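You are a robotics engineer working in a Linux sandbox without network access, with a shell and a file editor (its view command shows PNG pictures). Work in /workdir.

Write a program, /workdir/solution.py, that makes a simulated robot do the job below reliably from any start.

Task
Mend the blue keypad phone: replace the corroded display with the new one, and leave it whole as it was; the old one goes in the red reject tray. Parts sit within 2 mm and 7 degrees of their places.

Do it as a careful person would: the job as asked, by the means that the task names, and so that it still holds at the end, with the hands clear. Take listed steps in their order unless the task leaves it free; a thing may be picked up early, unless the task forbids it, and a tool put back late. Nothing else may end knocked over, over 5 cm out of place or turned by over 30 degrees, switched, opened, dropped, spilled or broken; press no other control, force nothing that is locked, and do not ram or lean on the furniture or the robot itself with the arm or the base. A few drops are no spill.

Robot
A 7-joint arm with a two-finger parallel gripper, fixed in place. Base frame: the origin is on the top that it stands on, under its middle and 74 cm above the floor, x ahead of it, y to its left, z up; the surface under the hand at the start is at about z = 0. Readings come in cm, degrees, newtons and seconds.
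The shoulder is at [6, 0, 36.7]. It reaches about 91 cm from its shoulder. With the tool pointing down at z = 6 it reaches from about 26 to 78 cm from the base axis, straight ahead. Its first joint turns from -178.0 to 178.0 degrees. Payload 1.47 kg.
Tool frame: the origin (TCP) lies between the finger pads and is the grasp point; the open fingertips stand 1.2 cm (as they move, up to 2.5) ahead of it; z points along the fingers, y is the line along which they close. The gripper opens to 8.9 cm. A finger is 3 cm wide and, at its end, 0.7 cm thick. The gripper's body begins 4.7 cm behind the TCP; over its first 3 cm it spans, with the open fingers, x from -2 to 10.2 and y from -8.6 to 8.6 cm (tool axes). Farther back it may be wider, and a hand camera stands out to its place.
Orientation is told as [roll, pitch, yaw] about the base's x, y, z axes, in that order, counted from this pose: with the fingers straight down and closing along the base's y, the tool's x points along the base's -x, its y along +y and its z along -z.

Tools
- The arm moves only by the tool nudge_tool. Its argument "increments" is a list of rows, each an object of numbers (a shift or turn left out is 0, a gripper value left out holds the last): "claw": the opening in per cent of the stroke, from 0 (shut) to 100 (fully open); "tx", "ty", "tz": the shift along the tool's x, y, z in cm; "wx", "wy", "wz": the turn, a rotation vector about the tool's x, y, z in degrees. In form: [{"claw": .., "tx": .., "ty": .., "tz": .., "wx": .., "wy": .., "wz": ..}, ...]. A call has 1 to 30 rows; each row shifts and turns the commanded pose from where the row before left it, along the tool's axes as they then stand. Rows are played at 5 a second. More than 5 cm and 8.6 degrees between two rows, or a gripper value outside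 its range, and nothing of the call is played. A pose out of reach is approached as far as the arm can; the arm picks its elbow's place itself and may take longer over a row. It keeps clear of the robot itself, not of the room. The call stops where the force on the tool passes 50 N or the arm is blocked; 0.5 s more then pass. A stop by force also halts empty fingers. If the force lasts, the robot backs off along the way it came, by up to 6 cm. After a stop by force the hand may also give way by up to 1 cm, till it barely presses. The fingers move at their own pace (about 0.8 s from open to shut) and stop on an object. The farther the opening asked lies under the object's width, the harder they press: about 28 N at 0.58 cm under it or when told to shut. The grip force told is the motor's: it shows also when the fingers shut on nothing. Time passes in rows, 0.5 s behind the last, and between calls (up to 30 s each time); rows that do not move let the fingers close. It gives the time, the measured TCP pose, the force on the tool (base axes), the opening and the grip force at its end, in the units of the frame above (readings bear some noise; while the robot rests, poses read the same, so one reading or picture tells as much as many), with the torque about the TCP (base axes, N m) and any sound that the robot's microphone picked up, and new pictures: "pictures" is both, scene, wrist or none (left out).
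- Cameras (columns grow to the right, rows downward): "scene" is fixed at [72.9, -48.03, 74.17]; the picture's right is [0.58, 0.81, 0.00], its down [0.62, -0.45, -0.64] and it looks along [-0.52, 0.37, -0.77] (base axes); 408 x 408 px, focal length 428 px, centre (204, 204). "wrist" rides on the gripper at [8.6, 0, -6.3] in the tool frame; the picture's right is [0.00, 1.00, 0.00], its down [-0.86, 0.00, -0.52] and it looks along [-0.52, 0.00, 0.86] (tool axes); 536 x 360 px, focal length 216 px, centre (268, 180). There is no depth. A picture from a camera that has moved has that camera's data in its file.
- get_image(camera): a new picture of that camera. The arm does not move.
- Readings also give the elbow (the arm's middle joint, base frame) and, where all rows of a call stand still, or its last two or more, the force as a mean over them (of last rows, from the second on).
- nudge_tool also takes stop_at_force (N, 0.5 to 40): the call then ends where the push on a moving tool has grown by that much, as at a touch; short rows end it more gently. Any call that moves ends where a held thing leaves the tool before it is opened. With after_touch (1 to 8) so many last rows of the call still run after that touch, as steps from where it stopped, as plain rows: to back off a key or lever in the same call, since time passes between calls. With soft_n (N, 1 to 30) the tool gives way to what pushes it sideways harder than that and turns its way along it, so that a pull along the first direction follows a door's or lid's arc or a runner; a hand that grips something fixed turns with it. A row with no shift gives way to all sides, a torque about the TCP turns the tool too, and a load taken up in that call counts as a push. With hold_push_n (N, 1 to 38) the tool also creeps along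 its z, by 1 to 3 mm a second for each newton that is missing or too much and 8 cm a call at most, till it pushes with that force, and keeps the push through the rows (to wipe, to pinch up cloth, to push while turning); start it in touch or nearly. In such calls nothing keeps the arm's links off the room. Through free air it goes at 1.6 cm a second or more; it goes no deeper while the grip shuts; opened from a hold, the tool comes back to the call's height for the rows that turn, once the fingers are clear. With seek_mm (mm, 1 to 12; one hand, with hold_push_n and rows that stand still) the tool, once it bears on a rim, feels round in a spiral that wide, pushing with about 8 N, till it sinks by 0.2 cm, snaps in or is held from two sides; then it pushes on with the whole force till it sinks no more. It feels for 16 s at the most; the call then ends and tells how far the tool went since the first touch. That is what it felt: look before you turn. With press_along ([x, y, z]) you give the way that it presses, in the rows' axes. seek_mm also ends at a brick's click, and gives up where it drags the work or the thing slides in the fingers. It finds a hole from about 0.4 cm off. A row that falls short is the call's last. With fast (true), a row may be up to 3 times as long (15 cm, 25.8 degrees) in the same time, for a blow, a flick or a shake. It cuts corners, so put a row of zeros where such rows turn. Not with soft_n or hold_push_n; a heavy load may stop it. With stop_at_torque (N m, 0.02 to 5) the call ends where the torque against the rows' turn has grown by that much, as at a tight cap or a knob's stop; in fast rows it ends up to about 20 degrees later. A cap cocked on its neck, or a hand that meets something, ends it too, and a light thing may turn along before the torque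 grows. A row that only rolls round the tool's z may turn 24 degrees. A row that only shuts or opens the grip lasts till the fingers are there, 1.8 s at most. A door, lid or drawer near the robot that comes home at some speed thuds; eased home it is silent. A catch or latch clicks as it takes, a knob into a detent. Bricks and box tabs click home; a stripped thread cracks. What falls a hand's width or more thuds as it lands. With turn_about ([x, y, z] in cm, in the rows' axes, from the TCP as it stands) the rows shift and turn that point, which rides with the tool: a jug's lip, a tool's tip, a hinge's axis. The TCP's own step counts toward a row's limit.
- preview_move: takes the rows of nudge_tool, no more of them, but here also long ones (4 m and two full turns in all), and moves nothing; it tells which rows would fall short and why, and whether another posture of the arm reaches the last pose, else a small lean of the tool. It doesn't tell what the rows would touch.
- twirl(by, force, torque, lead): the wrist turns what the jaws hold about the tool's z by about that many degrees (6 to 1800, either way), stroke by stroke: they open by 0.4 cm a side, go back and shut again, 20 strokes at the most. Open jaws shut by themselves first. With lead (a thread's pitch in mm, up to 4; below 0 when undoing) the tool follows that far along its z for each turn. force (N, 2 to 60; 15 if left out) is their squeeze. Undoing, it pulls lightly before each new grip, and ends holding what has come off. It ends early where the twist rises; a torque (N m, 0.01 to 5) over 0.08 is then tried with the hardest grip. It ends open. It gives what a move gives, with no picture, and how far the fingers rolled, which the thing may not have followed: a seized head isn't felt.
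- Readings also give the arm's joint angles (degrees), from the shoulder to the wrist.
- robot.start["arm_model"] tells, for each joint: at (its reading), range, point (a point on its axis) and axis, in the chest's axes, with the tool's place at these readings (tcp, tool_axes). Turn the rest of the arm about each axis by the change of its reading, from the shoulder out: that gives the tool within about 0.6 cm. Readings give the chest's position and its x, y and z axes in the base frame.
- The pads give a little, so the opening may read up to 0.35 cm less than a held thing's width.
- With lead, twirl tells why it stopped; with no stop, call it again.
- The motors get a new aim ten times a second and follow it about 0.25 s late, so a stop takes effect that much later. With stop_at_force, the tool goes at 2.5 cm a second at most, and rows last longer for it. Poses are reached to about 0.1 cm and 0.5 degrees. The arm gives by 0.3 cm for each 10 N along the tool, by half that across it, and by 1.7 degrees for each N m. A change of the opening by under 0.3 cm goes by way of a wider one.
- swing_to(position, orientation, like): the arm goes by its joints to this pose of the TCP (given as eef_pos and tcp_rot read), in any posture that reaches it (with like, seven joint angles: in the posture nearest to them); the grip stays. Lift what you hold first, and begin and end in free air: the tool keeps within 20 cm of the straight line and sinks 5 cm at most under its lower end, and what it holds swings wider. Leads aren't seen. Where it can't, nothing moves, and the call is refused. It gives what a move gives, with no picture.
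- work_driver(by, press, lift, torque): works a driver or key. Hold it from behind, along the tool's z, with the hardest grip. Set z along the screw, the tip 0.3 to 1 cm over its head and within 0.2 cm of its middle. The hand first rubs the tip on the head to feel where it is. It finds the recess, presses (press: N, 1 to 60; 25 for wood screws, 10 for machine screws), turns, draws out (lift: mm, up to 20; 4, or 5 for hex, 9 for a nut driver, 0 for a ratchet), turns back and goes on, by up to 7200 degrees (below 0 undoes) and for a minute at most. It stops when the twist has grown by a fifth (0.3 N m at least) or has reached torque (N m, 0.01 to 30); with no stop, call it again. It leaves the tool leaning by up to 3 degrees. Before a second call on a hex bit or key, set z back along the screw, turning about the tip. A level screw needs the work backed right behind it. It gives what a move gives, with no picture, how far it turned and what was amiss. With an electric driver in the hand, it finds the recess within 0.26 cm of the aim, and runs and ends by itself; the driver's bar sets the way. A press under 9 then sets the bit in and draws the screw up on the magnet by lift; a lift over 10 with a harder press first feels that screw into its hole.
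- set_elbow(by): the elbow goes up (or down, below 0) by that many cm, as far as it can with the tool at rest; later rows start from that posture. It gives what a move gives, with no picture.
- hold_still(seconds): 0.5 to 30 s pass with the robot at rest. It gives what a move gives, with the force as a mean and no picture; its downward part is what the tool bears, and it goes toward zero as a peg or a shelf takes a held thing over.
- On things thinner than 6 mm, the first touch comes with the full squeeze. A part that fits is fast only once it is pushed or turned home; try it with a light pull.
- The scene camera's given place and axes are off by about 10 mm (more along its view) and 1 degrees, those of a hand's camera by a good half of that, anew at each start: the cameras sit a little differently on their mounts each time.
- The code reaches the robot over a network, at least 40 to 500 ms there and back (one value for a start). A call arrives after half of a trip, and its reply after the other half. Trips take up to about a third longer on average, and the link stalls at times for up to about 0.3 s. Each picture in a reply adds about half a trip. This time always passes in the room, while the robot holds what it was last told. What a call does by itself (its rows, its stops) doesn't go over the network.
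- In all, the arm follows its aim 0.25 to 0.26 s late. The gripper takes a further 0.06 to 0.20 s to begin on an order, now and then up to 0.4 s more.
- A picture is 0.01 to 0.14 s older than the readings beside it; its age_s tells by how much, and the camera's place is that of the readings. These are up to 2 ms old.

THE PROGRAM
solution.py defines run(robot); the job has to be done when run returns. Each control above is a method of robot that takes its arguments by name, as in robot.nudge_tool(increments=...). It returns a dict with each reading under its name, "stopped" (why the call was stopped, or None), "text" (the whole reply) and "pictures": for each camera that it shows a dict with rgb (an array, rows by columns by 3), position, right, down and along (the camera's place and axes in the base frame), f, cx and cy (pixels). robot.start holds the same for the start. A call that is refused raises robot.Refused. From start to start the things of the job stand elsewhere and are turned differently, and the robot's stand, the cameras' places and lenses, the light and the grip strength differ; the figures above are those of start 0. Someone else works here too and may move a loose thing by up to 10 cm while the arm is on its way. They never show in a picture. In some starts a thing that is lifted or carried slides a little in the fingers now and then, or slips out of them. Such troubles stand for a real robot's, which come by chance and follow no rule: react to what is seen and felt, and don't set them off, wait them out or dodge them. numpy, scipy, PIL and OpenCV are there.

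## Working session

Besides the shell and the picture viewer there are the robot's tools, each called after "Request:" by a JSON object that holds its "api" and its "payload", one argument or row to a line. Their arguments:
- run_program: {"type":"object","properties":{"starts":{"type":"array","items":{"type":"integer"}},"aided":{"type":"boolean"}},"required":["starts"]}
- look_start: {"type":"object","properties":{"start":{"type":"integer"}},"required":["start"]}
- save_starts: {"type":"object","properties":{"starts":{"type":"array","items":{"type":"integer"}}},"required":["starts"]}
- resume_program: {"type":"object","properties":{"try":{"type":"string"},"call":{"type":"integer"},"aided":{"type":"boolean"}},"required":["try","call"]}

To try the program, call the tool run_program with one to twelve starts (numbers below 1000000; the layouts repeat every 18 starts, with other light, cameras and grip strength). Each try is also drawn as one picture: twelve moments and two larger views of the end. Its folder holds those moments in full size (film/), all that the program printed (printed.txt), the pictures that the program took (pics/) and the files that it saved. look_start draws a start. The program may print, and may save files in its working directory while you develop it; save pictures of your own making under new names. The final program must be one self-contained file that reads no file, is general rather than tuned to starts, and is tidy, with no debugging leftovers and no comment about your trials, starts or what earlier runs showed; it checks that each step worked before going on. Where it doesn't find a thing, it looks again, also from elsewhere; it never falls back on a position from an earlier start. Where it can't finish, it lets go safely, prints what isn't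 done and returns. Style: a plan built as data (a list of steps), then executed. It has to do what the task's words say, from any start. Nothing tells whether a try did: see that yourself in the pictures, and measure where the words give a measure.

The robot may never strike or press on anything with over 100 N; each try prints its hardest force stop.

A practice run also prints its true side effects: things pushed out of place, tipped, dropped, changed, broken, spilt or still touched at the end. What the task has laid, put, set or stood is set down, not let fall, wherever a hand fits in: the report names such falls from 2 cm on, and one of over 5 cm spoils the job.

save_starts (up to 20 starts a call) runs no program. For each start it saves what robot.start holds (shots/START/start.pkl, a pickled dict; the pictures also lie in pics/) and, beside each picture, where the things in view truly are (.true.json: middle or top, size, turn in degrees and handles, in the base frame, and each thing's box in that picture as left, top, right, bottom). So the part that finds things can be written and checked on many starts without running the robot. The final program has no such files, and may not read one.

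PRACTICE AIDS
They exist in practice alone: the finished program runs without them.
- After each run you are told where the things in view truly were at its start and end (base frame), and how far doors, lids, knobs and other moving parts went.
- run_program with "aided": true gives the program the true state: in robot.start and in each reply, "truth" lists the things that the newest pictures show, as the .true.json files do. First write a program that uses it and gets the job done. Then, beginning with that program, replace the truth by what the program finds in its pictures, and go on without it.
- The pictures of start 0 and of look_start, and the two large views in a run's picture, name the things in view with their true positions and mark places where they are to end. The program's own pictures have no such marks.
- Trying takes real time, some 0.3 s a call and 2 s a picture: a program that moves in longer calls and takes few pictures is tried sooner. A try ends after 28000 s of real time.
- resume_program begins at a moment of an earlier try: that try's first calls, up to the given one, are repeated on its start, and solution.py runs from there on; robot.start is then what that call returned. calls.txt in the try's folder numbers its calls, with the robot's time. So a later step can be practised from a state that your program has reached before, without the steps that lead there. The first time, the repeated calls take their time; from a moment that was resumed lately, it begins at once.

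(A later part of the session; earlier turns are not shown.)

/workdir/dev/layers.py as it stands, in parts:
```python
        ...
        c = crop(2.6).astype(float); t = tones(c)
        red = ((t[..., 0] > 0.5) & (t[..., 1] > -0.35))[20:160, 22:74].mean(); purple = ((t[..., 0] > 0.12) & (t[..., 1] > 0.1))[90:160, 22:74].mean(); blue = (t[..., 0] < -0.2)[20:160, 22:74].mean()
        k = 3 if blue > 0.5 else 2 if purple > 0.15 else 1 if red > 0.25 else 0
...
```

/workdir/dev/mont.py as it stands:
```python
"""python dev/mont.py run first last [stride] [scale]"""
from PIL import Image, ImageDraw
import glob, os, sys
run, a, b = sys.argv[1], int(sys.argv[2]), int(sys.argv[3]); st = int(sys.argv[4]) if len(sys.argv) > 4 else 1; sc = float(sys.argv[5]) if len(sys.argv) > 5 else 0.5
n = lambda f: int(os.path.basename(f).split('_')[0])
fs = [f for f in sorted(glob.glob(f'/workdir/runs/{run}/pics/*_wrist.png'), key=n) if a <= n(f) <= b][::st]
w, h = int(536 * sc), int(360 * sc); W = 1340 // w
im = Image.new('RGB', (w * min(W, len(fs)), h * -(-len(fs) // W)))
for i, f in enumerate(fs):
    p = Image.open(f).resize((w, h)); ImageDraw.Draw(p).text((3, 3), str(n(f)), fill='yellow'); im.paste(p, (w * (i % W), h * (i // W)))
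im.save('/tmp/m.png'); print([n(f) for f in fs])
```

Request:
{"api": "run_program", "payload": {
  "starts": [423,424,425,426,427,428,429,430,431,432,433,434]
}}

```text
start 423: the program ran to its end; ended at 571 s after 418 calls; force stops 0; side effects: none; picture: runs/093_start423/film.png
truly, at the start (base frame, cm): new display middle [24.3, -4.7, 1.6], turned -125.0 degrees; grey inner housing middle [24.7, 17.7, 2.7], turned -135.0 degrees; blue battery cover middle [24.7, 17.7, 3.7], turned -135.0 degrees; tray top [34.0, 34.5, 0.4], turned -135.0 degrees; leaflet middle [48.7, 11.7, 13.3], turned -134.0 degrees; small parts board middle [24.3, -4.7, 0.7], turned -125.0 degrees
truly, at the end (base frame, cm): grey inner housing middle [24.7, 17.7, 2.7], turned -135.0 degrees; blue battery cover middle [24.7, 17.7, 3.7], turned -135.0 degrees; corroded display middle [34.0, 34.5, 0.7], turned -135.0 degrees; tray top [34.1, 34.5, 0.4], turned -135.0 degrees; red reject tray middle [34.1, 34.5, 1.0], turned -135.0 degrees; leaflet middle [48.7, 11.7, 13.3], turned -134.0 degrees; small parts board middle [24.3, -4.7, 0.7], turned -125.0 degrees
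Done: find the phone.
Done: measure the phone and the room around it.
Done: find the new display.
Done: find the reject tray.
Done: take off the battery cover.
Done: take out the inner housing.
Done: lift out the circuit board.
Done: put the corroded display in the reject tray.
Trying again: the hand did not get where it was sent.
Done: seat the new display.
Done: put the circuit board back on its pins.
Done: see that the speaker lies in its ring.
Done: snap the inner housing back.
Done: see that the battery lies in its bay.
Trying again: the battery cover is not where it was.
Trying again: there is no way to take hold of the battery cover.
Done: snap the battery cover back.
Done: move the hand clear.

start 424: the program ran to its end; ended at 382 s after 312 calls; force stops 0; side effects: none; picture: runs/093_start424/film.png
truly, at the start (base frame, cm): new display middle [18.1, 2.0, 1.6], turned -104.0 degrees; phone fascia middle [24.7, 17.7, 2.2], turned -135.0 degrees; grey inner housing middle [24.7, 17.7, 2.7], turned -135.0 degrees; blue battery cover middle [24.7, 17.7, 3.7], turned -135.0 degrees; tray top [37.7, 37.7, 0.4], turned -112.0 degrees; red reject tray middle [37.7, 37.7, 1.0], turned -112.0 degrees
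truly, at the end (base frame, cm): phone fascia middle [24.7, 17.7, 2.2], turned -135.0 degrees; grey inner housing middle [24.7, 17.7, 2.7], turned -135.0 degrees; blue battery cover middle [24.7, 17.7, 3.7], turned -135.0 degrees; corroded display middle [37.8, 37.7, 0.7], turned -142.0 degrees; tray top [37.7, 37.7, 0.4], turned -112.0 degrees; leaflet middle [40.6, 1.9, 13.3], turned -135.0 degrees; small parts board middle [18.1, 2.0, 0.7], turned -104.0 degrees; red reject tray middle [37.7, 37.7, 1.0], turned -112.0 degrees
Done: find the phone.
Done: measure the phone and the room around it.
Done: find the new display.
Done: find the reject tray.
Done: take off the battery cover.
Done: take out the inner housing.
Done: lift out the circuit board.
Done: put the corroded display in the reject tray.
Done: seat the new display.
Done: put the circuit board back on its pins.
Done: see that the speaker lies in its ring.
Done: snap the inner housing back.
Done: see that the battery lies in its bay.
Done: snap the battery cover back.
Done: move the hand clear.

start 425: the program ran to its end; ended at 406 s after 357 calls; force stops 0; side effects: none; picture: runs/093_start425/film.png
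truly, at the start (base frame, cm): new display middle [12.7, -55.8, 1.6], turned -54.0 degrees; phone fascia middle [10.0, -35.0, 2.2], turned -90.0 degrees; grey inner housing middle [10.0, -35.0, 2.7], turned -90.0 degrees; blue battery cover middle [10.0, -35.0, 3.7], turned -90.0 degrees; tray top [12.3, -18.6, 0.4], turned -115.0 degrees; leaflet middle [32.2, -36.1, 13.3], turned -90.0 degrees; red reject tray middle [12.3, -18.6, 1.0], turned -115.0 degrees; small parts board middle [12.7, -55.8, 0.7], turned -54.0 degrees
truly, at the end (base frame, cm): phone fascia middle [10.0, -35.0, 2.2], turned -90.0 degrees; grey inner housing middle [10.0, -35.0, 2.7], turned -90.0 degrees; blue battery cover middle [10.0, -35.0, 3.7], turned -90.0 degrees; corroded display middle [12.4, -18.7, 0.7], turned -84.0 degrees; tray top [12.4, -18.6, 0.4], turned -115.0 degrees; leaflet middle [32.2, -36.1, 13.3], turned -90.0 degrees; red reject tray middle [12.4, -18.6, 1.0], turned -115.0 degrees; small parts board middle [12.7, -55.8, 0.7], turned -54.0 degrees
Done: find the phone.
Done: measure the phone and the room around it.
Done: find the new display.
Done: find the reject tray.
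Done: take off the battery cover.
Done: take out the inner housing.
Done: lift out the circuit board.
Done: put the corroded display in the reject tray.
Done: seat the new display.
Trying again: the part is no longer between the fingers.
Done: put the circuit board back on its pins.
Done: see that the speaker lies in its ring.
Done: snap the inner housing back.
Done: see that the battery lies in its bay.
Trying again: the part slipped out of the fingers.
Done: snap the battery cover back.
Done: move the hand clear.

start 426: the program ran to its end; ended at 367 s after 316 calls; force stops 0; side effects: none; picture: runs/093_start426/film.png
truly, at the start (base frame, cm): new display middle [1.6, -18.1, 1.6], turned 111.0 degrees; grey inner housing middle [17.7, -24.7, 2.7], turned 135.0 degrees; blue battery cover middle [17.7, -24.7, 3.7], turned 135.0 degrees; tray top [34.8, -41.6, 0.4], turned 99.0 degrees; red reject tray middle [34.8, -41.6, 1.0], turned 99.0 degrees; leaflet middle [1.0, -39.5, 13.3], turned 135.0 degrees
truly, at the end (base frame, cm): grey inner housing middle [17.7, -24.7, 2.7], turned 135.0 degrees; blue battery cover middle [17.7, -24.7, 3.7], turned 135.0 degrees; corroded display middle [34.8, -41.6, 0.7], turned 129.0 degrees; tray top [34.8, -41.7, 0.4], turned 99.0 degrees; leaflet middle [1.0, -39.5, 13.3], turned 135.0 degrees; small parts board middle [1.6, -18.1, 0.7], turned 111.0 degrees; red reject tray middle [34.8, -41.7, 1.0], turned 99.0 degrees
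Done: find the phone.
Done: measure the phone and the room around it.
Done: find the new display.
Done: find the reject tray.
Done: take off the battery cover.
Done: take out the inner housing.
Done: lift out the circuit board.
Done: put the corroded display in the reject tray.
Done: seat the new display.
Done: put the circuit board back on its pins.
Done: see that the speaker lies in its ring.
Done: snap the inner housing back.
Done: see that the battery lies in its bay.
Done: snap the battery cover back.
Done: move the hand clear.

start 427: the program ran to its end; ended at 442 s after 367 calls; force stops 0; side effects: none; picture: runs/093_start427/film.png
truly, at the start (base frame, cm): new display middle [4.8, -19.1, 1.6], turned 122.0 degrees; phone fascia middle [17.7, -24.7, 2.2], turned 135.0 degrees; grey inner housing middle [17.7, -24.7, 2.7], turned 135.0 degrees; blue battery cover middle [17.7, -24.7, 3.7], turned 135.0 degrees; tray top [32.3, -38.6, 0.4], turned 136.0 degrees; leaflet middle [5.8, -43.6, 13.3], turned 134.0 degrees; small parts board middle [4.8, -19.1, 0.7], turned 122.0 degrees
truly, at the end (base frame, cm): grey inner housing middle [17.7, -24.7, 2.7], turned 135.0 degrees; blue battery cover middle [17.7, -24.7, 3.7], turned 135.0 degrees; corroded display middle [32.1, -38.7, 0.7], turned 135.0 degrees; tray top [32.3, -38.6, 0.4], turned 136.0 degrees; small parts board middle [4.8, -19.1, 0.7], turned 122.0 degrees; leaflet middle [5.8, -43.6, 13.3], turned 134.0 degrees; red reject tray middle [32.3, -38.6, 1.0], turned 136.0 degrees
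Done: find the phone.
Done: measure the phone and the room around it.
Done: find the new display.
Done: find the reject tray.
Done: take off the battery cover.
Done: take out the inner housing.
Done: lift out the circuit board.
Done: put the corroded display in the reject tray.
Done: seat the new display.
Done: put the circuit board back on its pins.
Done: see that the speaker lies in its ring.
Done: snap the inner housing back.
Done: see that the battery lies in its bay.
Trying again: the part slipped out of the fingers.
Done: snap the battery cover back.
Done: move the hand clear.

start 428: the program ran to its end; ended at 390 s after 318 calls; force stops 0; side effects: none; picture: runs/093_start428/film.png
truly, at the start (base frame, cm): new display middle [3.0, -18.1, 1.6], turned 104.0 degrees; grey inner housing middle [14.1, -28.3, 2.7], turned 135.0 degrees; blue battery cover middle [14.1, -28.3, 3.7], turned 135.0 degrees; tray top [35.2, -40.3, 0.4], turned 144.0 degrees; red reject tray middle [35.2, -40.3, 1.0], turned 144.0 degrees
truly, at the end (base frame, cm): grey inner housing middle [14.1, -28.3, 2.7], turned 135.0 degrees; blue battery cover middle [14.1, -28.3, 3.7], turned 134.0 degrees; corroded display middle [35.3, -40.4, 0.7], turned 144.0 degrees; tray top [35.3, -40.4, 0.4], turned 144.0 degrees; small parts board middle [3.0, -18.1, 0.7], turned 104.0 degrees; leaflet middle [-4.0, -41.7, 13.3], turned 136.0 degrees; red reject tray middle [35.3, -40.4, 1.0], turned 144.0 degrees
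Done: find the phone.
Done: measure the phone and the room around it.
Done: find the new display.
Done: find the reject tray.
Done: take off the battery cover.
Done: take out the inner housing.
Done: lift out the circuit board.
Done: put the corroded display in the reject tray.
Done: seat the new display.
Done: put the circuit board back on its pins.
Done: see that the speaker lies in its ring.
Done: snap the inner housing back.
Done: see that the battery lies in its bay.
Done: snap the battery cover back.
Done: move the hand clear.

start 429: the program ran to its end; ended at 430 s after 313 calls; force stops 0; side effects: none; picture: runs/093_start429/film.png
truly, at the start (base frame, cm): new display middle [1.2, -18.1, 1.6], turned 132.0 degrees; phone fascia middle [17.7, -24.7, 2.2], turned 135.0 degrees; grey inner housing middle [17.7, -24.7, 2.7], turned 135.0 degrees; blue battery cover middle [17.7, -24.7, 3.7], turned 135.0 degrees; tray top [36.6, -41.1, 0.4], turned 151.0 degrees; red reject tray middle [36.6, -41.1, 1.0], turned 151.0 degrees; leaflet middle [1.9, -40.4, 13.3], turned 135.0 degrees; small parts board middle [1.2, -18.1, 0.7], turned 132.0 degrees
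truly, at the end (base frame, cm): phone fascia middle [17.7, -24.7, 2.2], turned 135.0 degrees; grey inner housing middle [17.7, -24.7, 2.7], turned 135.0 degrees; blue battery cover middle [17.7, -24.7, 3.7], turned 135.0 degrees; corroded display middle [36.6, -41.0, 0.7], turned 150.0 degrees; tray top [36.6, -41.1, 0.4], turned 151.0 degrees; leaflet middle [1.9, -40.4, 13.3], turned 135.0 degrees; small parts board middle [1.2, -18.1, 0.7], turned 132.0 degrees; red reject tray middle [36.6, -41.1, 1.0], turned 151.0 degrees
Done: find the phone.
Done: measure the phone and the room around it.
Done: find the new display.
Done: find the reject tray.
Done: take off the battery cover.
Done: take out the inner housing.
Done: lift out the circuit board.
Done: put the corroded display in the reject tray.
Done: seat the new display.
Done: put the circuit board back on its pins.
Done: see that the speaker lies in its ring.
Done: snap the inner housing back.
Done: see that the battery lies in its bay.
Done: snap the battery cover back.
Done: move the hand clear.

start 430: the program ran to its end; ended at 311 s after 283 calls; force stops 0; side effects: none; picture: runs/093_start430/film.png
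truly, at the start (base frame, cm): new display middle [56.5, 7.8, 1.6], turned -32.0 degrees; phone fascia middle [35.0, 10.0, 2.2], turned 0.0 degrees; grey inner housing middle [35.0, 10.0, 2.7], turned 0.0 degrees; blue battery cover middle [35.0, 10.0, 3.7], turned 0.0 degrees; tray top [16.5, 14.2, 0.4], turned 15.0 degrees; small parts board middle [56.5, 7.8, 0.7], turned -32.0 degrees; leaflet middle [35.0, 32.4, 13.3], turned 0.0 degrees; red reject tray middle [16.5, 14.2, 1.0], turned 15.0 degrees
truly, at the end (base frame, cm): phone fascia middle [35.0, 10.0, 2.2], turned 0.0 degrees; grey inner housing middle [35.0, 10.0, 2.7], turned 0.0 degrees; blue battery cover middle [35.0, 10.0, 3.7], turned 0.0 degrees; corroded display middle [16.4, 14.3, 0.7], turned 14.0 degrees; tray top [16.5, 14.2, 0.4], turned 15.0 degrees; leaflet middle [35.0, 32.4, 13.3], turned 0.0 degrees; red reject tray middle [16.5, 14.2, 1.0], turned 15.0 degrees; small parts board middle [56.4, 7.8, 0.7], turned -32.0 degrees
Done: find the phone.
Done: measure the phone and the room around it.
Done: find the new display.
Done: find the reject tray.
Done: take off the battery cover.
Done: take out the inner housing.
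Done: lift out the circuit board.
Done: put the corroded display in the reject tray.
Done: seat the new display.
Done: put the circuit board back on its pins.
Done: see that the speaker lies in its ring.
Done: snap the inner housing back.
Done: see that the battery lies in its bay.
Done: snap the battery cover back.
Done: move the hand clear.

start 431: the program ran to its end; ended at 451 s after 365 calls; force stops 0; side effects: none; picture: runs/093_start431/film.png
truly, at the start (base frame, cm): new display middle [16.7, -5.6, 1.6], turned -141.0 degrees; grey inner housing middle [30.0, -5.0, 2.7], turned 180.0 degrees; blue battery cover middle [30.0, -5.0, 3.7], turned 180.0 degrees; tray top [52.8, 1.4, 0.4], turned -145.0 degrees; red reject tray middle [52.8, 1.4, 1.0], turned -145.0 degrees; leaflet middle [29.9, -27.0, 13.3], turned 179.0 degrees; small parts board middle [16.6, -5.6, 0.7], turned -141.0 degrees
truly, at the end (base frame, cm): grey inner housing middle [30.0, -5.0, 2.7], turned 180.0 degrees; blue battery cover middle [30.0, -5.0, 3.7], turned -180.0 degrees; corroded display middle [52.8, 1.4, 0.7], turned -174.0 degrees; tray top [52.8, 1.4, 0.4], turned -145.0 degrees; leaflet middle [29.9, -27.0, 13.3], turned 179.0 degrees; small parts board middle [16.6, -5.6, 0.7], turned -141.0 degrees; red reject tray middle [52.8, 1.4, 1.0], turned -145.0 degrees
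Done: find the phone.
Done: measure the phone and the room around it.
Done: find the new display.
Done: find the reject tray.
Done: take off the battery cover.
Done: take out the inner housing.
Done: lift out the circuit board.
Done: put the corroded display in the reject tray.
Trying again: the new display is not where it was.
Done: seat the new display.
Done: put the circuit board back on its pins.
Done: see that the speaker lies in its ring.
Done: snap the inner housing back.
Done: see that the battery lies in its bay.
Done: snap the battery cover back.
Done: move the hand clear.

start 432: the program ran to its end; ended at 379 s after 277 calls; force stops 0; side effects: none; picture: runs/093_start432/film.png
truly, at the start (base frame, cm): new display middle [54.2, -9.5, 1.6], turned 17.0 degrees; phone fascia middle [35.0, -10.0, 2.2], turned 0.0 degrees; grey inner housing middle [35.0, -10.0, 2.7], turned 0.0 degrees; blue battery cover middle [35.0, -10.0, 3.7], turned 0.0 degrees; tray top [16.5, -15.5, 0.4], turned -7.0 degrees; leaflet middle [36.0, 11.2, 13.3], turned 0.0 degrees; small parts board middle [54.2, -9.5, 0.7], turned 17.0 degrees; red reject tray middle [16.5, -15.5, 1.0], turned -7.0 degrees
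truly, at the end (base frame, cm): phone fascia middle [35.0, -10.0, 2.2], turned 0.0 degrees; grey inner housing middle [35.0, -10.0, 2.7], turned 0.0 degrees; blue battery cover middle [35.0, -10.0, 3.7], turned 0.0 degrees; corroded display middle [16.6, -15.5, 0.7], turned -7.0 degrees; tray top [16.5, -15.5, 0.4], turned -7.0 degrees; leaflet middle [36.0, 11.2, 13.3], turned 0.0 degrees; red reject tray middle [16.5, -15.5, 1.0], turned -7.0 degrees; small parts board middle [54.2, -9.5, 0.7], turned 17.0 degrees
Done: find the phone.
Done: measure the phone and the room around it.
Done: find the new display.
Done: find the reject tray.
Done: take off the battery cover.
Done: take out the inner housing.
Done: lift out the circuit board.
Done: put the corroded display in the reject tray.
Done: seat the new display.
Done: put the circuit board back on its pins.
Done: see that the speaker lies in its ring.
Done: snap the inner housing back.
Done: see that the battery lies in its bay.
Done: snap the battery cover back.
Done: move the hand clear.

start 433: the program ran to its end; ended at 401 s after 365 calls; force stops 0; side effects: none; picture: runs/093_start433/film.png
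truly, at the start (base frame, cm): new display middle [6.0, -16.9, 1.6], turned 163.0 degrees; phone fascia middle [17.7, -24.7, 2.2], turned 135.0 degrees; grey inner housing middle [17.7, -24.7, 2.7], turned 135.0 degrees; blue battery cover middle [17.7, -24.7, 3.7], turned 135.0 degrees; tray top [33.6, -44.7, 0.4], turned 114.0 degrees; leaflet middle [1.9, -40.6, 13.3], turned 135.0 degrees; small parts board middle [6.0, -16.9, 0.7], turned 163.0 degrees; red reject tray middle [33.6, -44.7, 1.0], turned 114.0 degrees
truly, at the end (base frame, cm): phone fascia middle [17.7, -24.7, 2.2], turned 135.0 degrees; grey inner housing middle [17.7, -24.7, 2.7], turned 135.0 degrees; blue battery cover middle [17.7, -24.7, 3.7], turned 135.0 degrees; corroded display middle [33.6, -44.6, 0.7], turned 145.0 degrees; tray top [33.6, -44.7, 0.4], turned 114.0 degrees; small parts board middle [6.0, -16.9, 0.7], turned 163.0 degrees; leaflet middle [1.9, -40.6, 13.3], turned 135.0 degrees; red reject tray middle [33.6, -44.7, 1.0], turned 114.0 degrees
Done: find the phone.
Done: measure the phone and the room around it.
Done: find the new display.
Done: find the reject tray.
Done: take off the battery cover.
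Done: take out the inner housing.
Done: lift out the circuit board.
Done: put the corroded display in the reject tray.
Done: seat the new display.
Done: put the circuit board back on its pins.
Done: see that the speaker lies in its ring.
Done: snap the inner housing back.
Done: see that the battery lies in its bay.
Trying again: the part slipped out of the fingers.
Done: snap the battery cover back.
Done: move the hand clear.

start 434: the program ran to its end; ended at 431 s after 355 calls; force stops 0; side effects: none; picture: runs/093_start434/film.png
truly, at the start (base frame, cm): new display middle [-7.5, -15.8, 1.6], turned 146.0 degrees; grey inner housing middle [10.6, -24.7, 2.7], turned 135.0 degrees; blue battery cover middle [10.6, -24.7, 3.7], turned 135.0 degrees; tray top [23.9, -41.2, 0.4], turned 167.0 degrees; red reject tray middle [23.9, -41.2, 1.0], turned 167.0 degrees
truly, at the end (base frame, cm): phone fascia middle [10.6, -24.7, 2.2], turned 135.0 degrees; grey inner housing middle [10.6, -24.7, 2.7], turned 135.0 degrees; blue battery cover middle [10.6, -24.7, 3.7], turned 135.0 degrees; corroded display middle [23.7, -40.9, 0.7], turned 137.0 degrees; tray top [23.9, -41.3, 0.4], turned 167.0 degrees; leaflet middle [-3.8, -41.8, 13.3], turned 135.0 degrees; red reject tray middle [23.9, -41.3, 1.0], turned 167.0 degrees; small parts board middle [-7.6, -15.8, 0.7], turned 146.0 degrees
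Done: find the phone.
Done: measure the phone and the room around it.
Done: find the new display.
Done: find the reject tray.
Done: take off the battery cover.
Done: take out the inner housing.
Done: lift out the circuit board.
Done: put the corroded display in the reject tray.
Done: seat the new display.
Done: put the circuit board back on its pins.
Done: see that the speaker lies in its ring.
Done: snap the inner housing back.
Done: see that the battery lies in its bay.
Done: snap the battery cover back.
Done: move the hand clear.
```

```bash
cd /workdir && python dev/layers.py /tmp/l1.png runs/093_start*
```

```text
(no output)
```

View /tmp/l1.png

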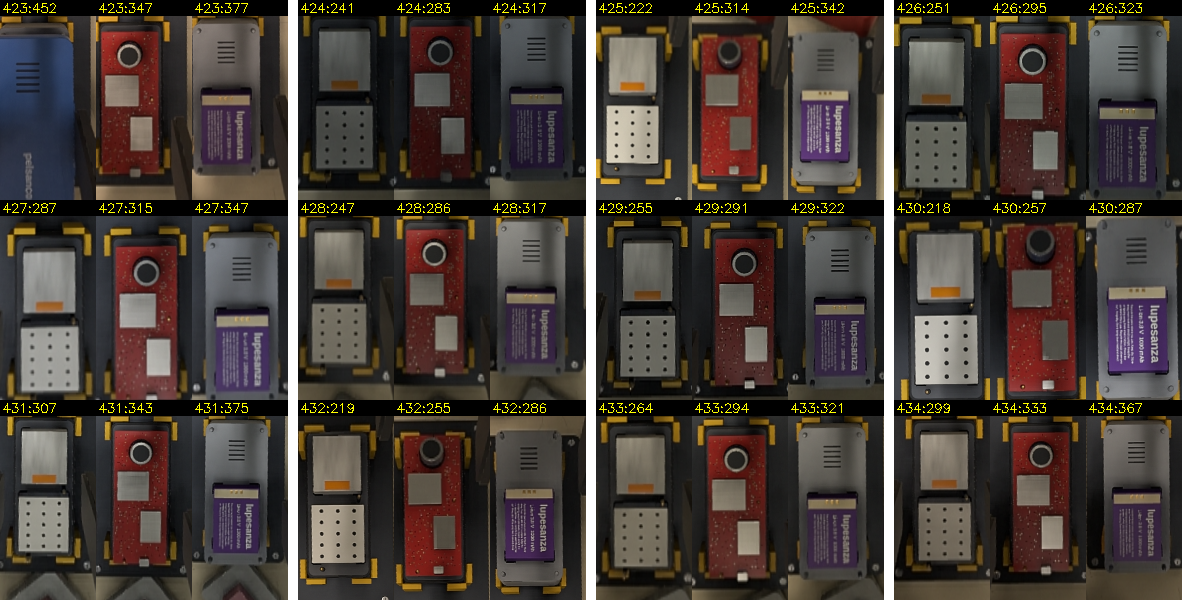

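Request:
{"api": "run_program", "payload": {
  "starts": [435,436,437,438,439,440]
}}

```text
start 435: the program ran to its end; ended at 428 s after 325 calls; force stops 0; side effects: none; picture: runs/094_start435/film.png
truly, at the start (base frame, cm): new display middle [-4.5, -16.7, 1.6], turned 120.0 degrees; grey inner housing middle [10.6, -24.7, 2.7], turned 135.0 degrees; blue battery cover middle [10.6, -24.7, 3.7], turned 135.0 degrees; tray top [25.2, -35.2, 0.4], turned 106.0 degrees; red reject tray middle [25.2, -35.2, 1.0], turned 106.0 degrees; leaflet middle [-4.4, -40.3, 13.3], turned 135.0 degrees
truly, at the end (base frame, cm): phone fascia middle [10.6, -24.7, 2.2], turned 135.0 degrees; grey inner housing middle [10.6, -24.7, 2.7], turned 135.0 degrees; blue battery cover middle [10.6, -24.7, 3.7], turned 135.0 degrees; corroded display middle [25.3, -35.2, 0.7], turned 137.0 degrees; tray top [25.2, -35.2, 0.4], turned 106.0 degrees; leaflet middle [-4.4, -40.3, 13.3], turned 135.0 degrees; red reject tray middle [25.2, -35.2, 1.0], turned 106.0 degrees; small parts board middle [-4.5, -16.7, 0.7], turned 120.0 degrees
Done: find the phone.
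Done: measure the phone and the room around it.
Done: find the new display.
Done: find the reject tray.
Done: take off the battery cover.
Done: take out the inner housing.
Done: lift out the circuit board.
Done: put the corroded display in the reject tray.
Done: seat the new display.
Done: put the circuit board back on its pins.
Done: see that the speaker lies in its ring.
Done: snap the inner housing back.
Done: see that the battery lies in its bay.
Done: snap the battery cover back.
Done: move the hand clear.

start 436: the program ran to its end; ended at 460 s after 418 calls; force stops 0; side effects: none; picture: runs/094_start436/film.png
truly, at the start (base frame, cm): new display middle [7.0, -16.1, 1.6], turned 178.0 degrees; grey inner housing middle [25.0, -10.0, 2.7], turned 180.0 degrees; blue battery cover middle [25.0, -10.0, 3.7], turned 180.0 degrees; tray top [49.4, -13.5, 0.4], turned 162.0 degrees; red reject tray middle [49.4, -13.5, 1.0], turned 162.0 degrees
truly, at the end (base frame, cm): phone fascia middle [25.0, -10.0, 2.2], turned 180.0 degrees; grey inner housing middle [25.0, -10.0, 2.7], turned 180.0 degrees; blue battery cover middle [25.0, -10.0, 3.7], turned 180.0 degrees; corroded display middle [49.4, -13.4, 0.7], turned -167.0 degrees; tray top [49.4, -13.5, 0.4], turned 162.0 degrees; leaflet middle [25.7, -32.0, 13.3], turned 178.0 degrees; red reject tray middle [49.4, -13.5, 1.0], turned 162.0 degrees; small parts board middle [7.0, -16.1, 0.7], turned 178.0 degrees
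Done: find the phone.
Done: measure the phone and the room around it.
Done: find the new display.
Done: find the reject tray.
Trying again: the hand did not get where it was sent.
Done: take off the battery cover.
Done: take out the inner housing.
Done: lift out the circuit board.
Done: put the corroded display in the reject tray.
Done: seat the new display.
Done: put the circuit board back on its pins.
Done: see that the speaker lies in its ring.
Done: snap the inner housing back.
Done: see that the battery lies in its bay.
Done: snap the battery cover back.
Done: move the hand clear.

start 437: the program ran to its end; ended at 389 s after 332 calls; force stops 0; side effects: none; picture: runs/094_start437/film.png
truly, at the start (base frame, cm): new display middle [-5.2, -16.7, 1.6], turned 108.0 degrees; phone fascia middle [10.6, -24.7, 2.2], turned 135.0 degrees; grey inner housing middle [10.6, -24.7, 2.7], turned 135.0 degrees; blue battery cover middle [10.6, -24.7, 3.7], turned 135.0 degrees; tray top [26.2, -40.6, 0.4], turned 173.0 degrees; leaflet middle [-3.4, -41.3, 13.3], turned 136.0 degrees; red reject tray middle [26.2, -40.6, 1.0], turned 173.0 degrees; small parts board middle [-5.2, -16.7, 0.7], turned 108.0 degrees
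truly, at the end (base frame, cm): phone fascia middle [10.6, -24.7, 2.2], turned 135.0 degrees; grey inner housing middle [10.6, -24.7, 2.7], turned 135.0 degrees; blue battery cover middle [10.6, -24.7, 3.7], turned 135.0 degrees; corroded display middle [26.2, -40.7, 0.7], turned 143.0 degrees; tray top [26.2, -40.6, 0.4], turned 173.0 degrees; leaflet middle [-3.4, -41.3, 13.3], turned 136.0 degrees; small parts board middle [-5.2, -16.7, 0.7], turned 108.0 degrees; red reject tray middle [26.2, -40.6, 1.0], turned 173.0 degrees
Done: find the phone.
Done: measure the phone and the room around it.
Done: find the new display.
Done: find the reject tray.
Done: take off the battery cover.
Done: take out the inner housing.
Done: lift out the circuit board.
Done: put the corroded display in the reject tray.
Done: seat the new display.
Done: put the circuit board back on its pins.
Done: see that the speaker lies in its ring.
Done: snap the inner housing back.
Done: see that the battery lies in its bay.
Done: snap the battery cover back.
Done: move the hand clear.

start 438: the program ran to its end; ended at 355 s after 319 calls; force stops 0; side effects: none; picture: runs/094_start438/film.png
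truly, at the start (base frame, cm): new display middle [20.7, -2.5, 1.6], turned -123.0 degrees; phone fascia middle [24.7, 10.6, 2.2], turned -135.0 degrees; grey inner housing middle [24.7, 10.6, 2.7], turned -135.0 degrees; blue battery cover middle [24.7, 10.6, 3.7], turned -135.0 degrees; tray top [37.9, 19.9, 0.4], turned -143.0 degrees; red reject tray middle [37.9, 19.9, 1.0], turned -143.0 degrees
truly, at the end (base frame, cm): phone fascia middle [24.7, 10.6, 2.2], turned -135.0 degrees; grey inner housing middle [24.7, 10.6, 2.7], turned -135.0 degrees; blue battery cover middle [24.7, 10.6, 3.7], turned -135.0 degrees; corroded display middle [38.0, 19.8, 0.7], turned -143.0 degrees; tray top [38.0, 19.9, 0.4], turned -143.0 degrees; red reject tray middle [38.0, 19.9, 1.0], turned -143.0 degrees; leaflet middle [40.6, -5.2, 13.3], turned -135.0 degrees; small parts board middle [20.7, -2.5, 0.7], turned -123.0 degrees
Done: find the phone.
Done: measure the phone and the room around it.
Done: find the new display.
Done: find the reject tray.
Done: take off the battery cover.
Done: take out the inner housing.
Done: lift out the circuit board.
Done: put the corroded display in the reject tray.
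Done: seat the new display.
Done: put the circuit board back on its pins.
Done: see that the speaker lies in its ring.
Done: snap the inner housing back.
Done: see that the battery lies in its bay.
Done: snap the battery cover back.
Done: move the hand clear.

start 439: the program ran to its end; ended at 551 s after 568 calls; force stops 0; side effects: none; picture: runs/094_start439/film.png
truly, at the start (base frame, cm): phone fascia middle [10.6, -24.7, 2.2], turned 135.0 degrees; grey inner housing middle [10.6, -24.7, 2.7], turned 135.0 degrees; blue battery cover middle [10.6, -24.7, 3.7], turned 135.0 degrees; tray top [27.5, -44.9, 0.4], turned 123.0 degrees; red reject tray middle [27.5, -44.9, 1.0], turned 123.0 degrees; leaflet middle [0.2, -44.7, 13.3], turned 135.0 degrees
truly, at the end (base frame, cm): phone fascia middle [10.6, -24.7, 2.2], turned 135.0 degrees; grey inner housing middle [10.6, -24.7, 2.7], turned 135.0 degrees; blue battery cover middle [10.6, -24.7, 3.7], turned 135.0 degrees; corroded display middle [27.6, -44.9, 0.7], turned 123.0 degrees; tray top [27.6, -44.9, 0.4], turned 123.0 degrees; leaflet middle [0.2, -44.7, 13.3], turned 135.0 degrees; small parts board middle [-2.7, -19.6, 0.7], turned 163.0 degrees; red reject tray middle [27.6, -44.9, 1.0], turned 123.0 degrees
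Done: find the phone.
Done: measure the phone and the room around it.
Done: find the new display.
Done: find the reject tray.
Done: take off the battery cover.
Done: take out the inner housing.
Done: lift out the circuit board.
Done: put the corroded display in the reject tray.
Trying again: the fingers did not get down beside the new display.
Trying again: the fingers did not get down beside the new display.
Done: seat the new display.
Done: put the circuit board back on its pins.
Done: see that the speaker lies in its ring.
Done: snap the inner housing back.
Done: see that the battery lies in its bay.
Done: snap the battery cover back.
Done: move the hand clear.

start 440: the program ran to its end; ended at 442 s after 311 calls; force stops 0; side effects: none; picture: runs/094_start440/film.png
truly, at the start (base frame, cm): new display middle [6.2, -16.9, 1.6], turned 99.0 degrees; phone fascia middle [17.7, -24.7, 2.2], turned 135.0 degrees; grey inner housing middle [17.7, -24.7, 2.7], turned 135.0 degrees; blue battery cover middle [17.7, -24.7, 3.7], turned 135.0 degrees; tray top [28.2, -39.6, 0.4], turned 120.0 degrees; leaflet middle [3.2, -41.7, 13.3], turned 134.0 degrees; red reject tray middle [28.2, -39.6, 1.0], turned 120.0 degrees; small parts board middle [6.2, -16.9, 0.7], turned 99.0 degrees
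truly, at the end (base frame, cm): phone fascia middle [17.7, -24.7, 2.2], turned 135.0 degrees; grey inner housing middle [17.7, -24.7, 2.7], turned 135.0 degrees; blue battery cover middle [17.7, -24.7, 3.7], turned 135.0 degrees; corroded display middle [28.1, -39.6, 0.7], turned 120.0 degrees; tray top [28.2, -39.6, 0.4], turned 120.0 degrees; small parts board middle [6.2, -17.0, 0.7], turned 99.0 degrees; leaflet middle [3.2, -41.7, 13.3], turned 134.0 degrees; red reject tray middle [28.2, -39.6, 1.0], turned 120.0 degrees
Done: find the phone.
Done: measure the phone and the room around it.
Done: find the new display.
Done: find the reject tray.
Done: take off the battery cover.
Done: take out the inner housing.
Done: lift out the circuit board.
Done: put the corroded display in the reject tray.
Done: seat the new display.
Done: put the circuit board back on its pins.
Done: see that the speaker lies in its ring.
Done: snap the inner housing back.
Done: see that the battery lies in its bay.
Done: snap the battery cover back.
Done: move the hand clear.
```

```bash
cd /workdir && sed -i 's/blue = (t\[..., 0\] < -0.2)/blue = (t[..., 1] - t[..., 0] > 0.4)/' dev/layers.py && python dev/layers.py /tmp/l1.png runs/093_start423 runs/094_start*; cmp solution.py dev/final_v14.py && cmp solution.py runs/094_start440/solution.py && echo same; python dev/mont.py 093_start423 378 452 2 0.4
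```

```text
same
[383, 393, 424, 436]
```

View /tmp/l1.png

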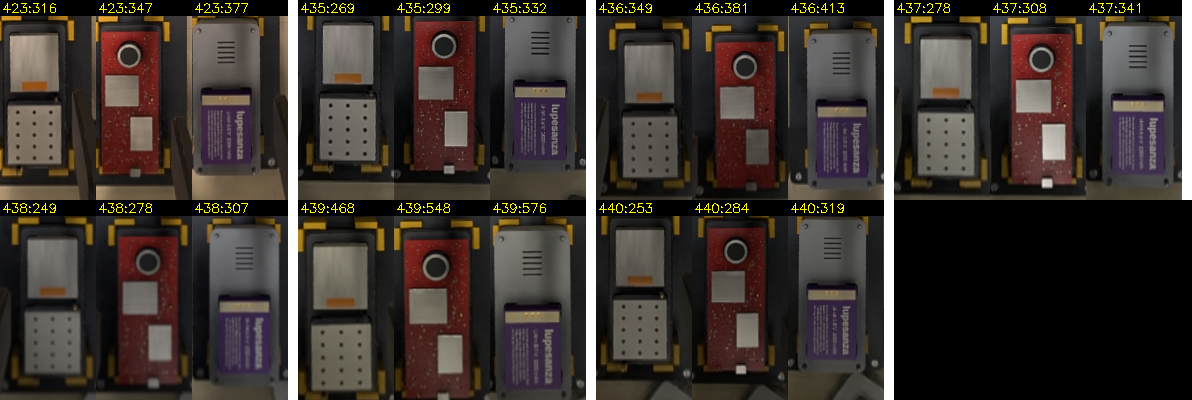

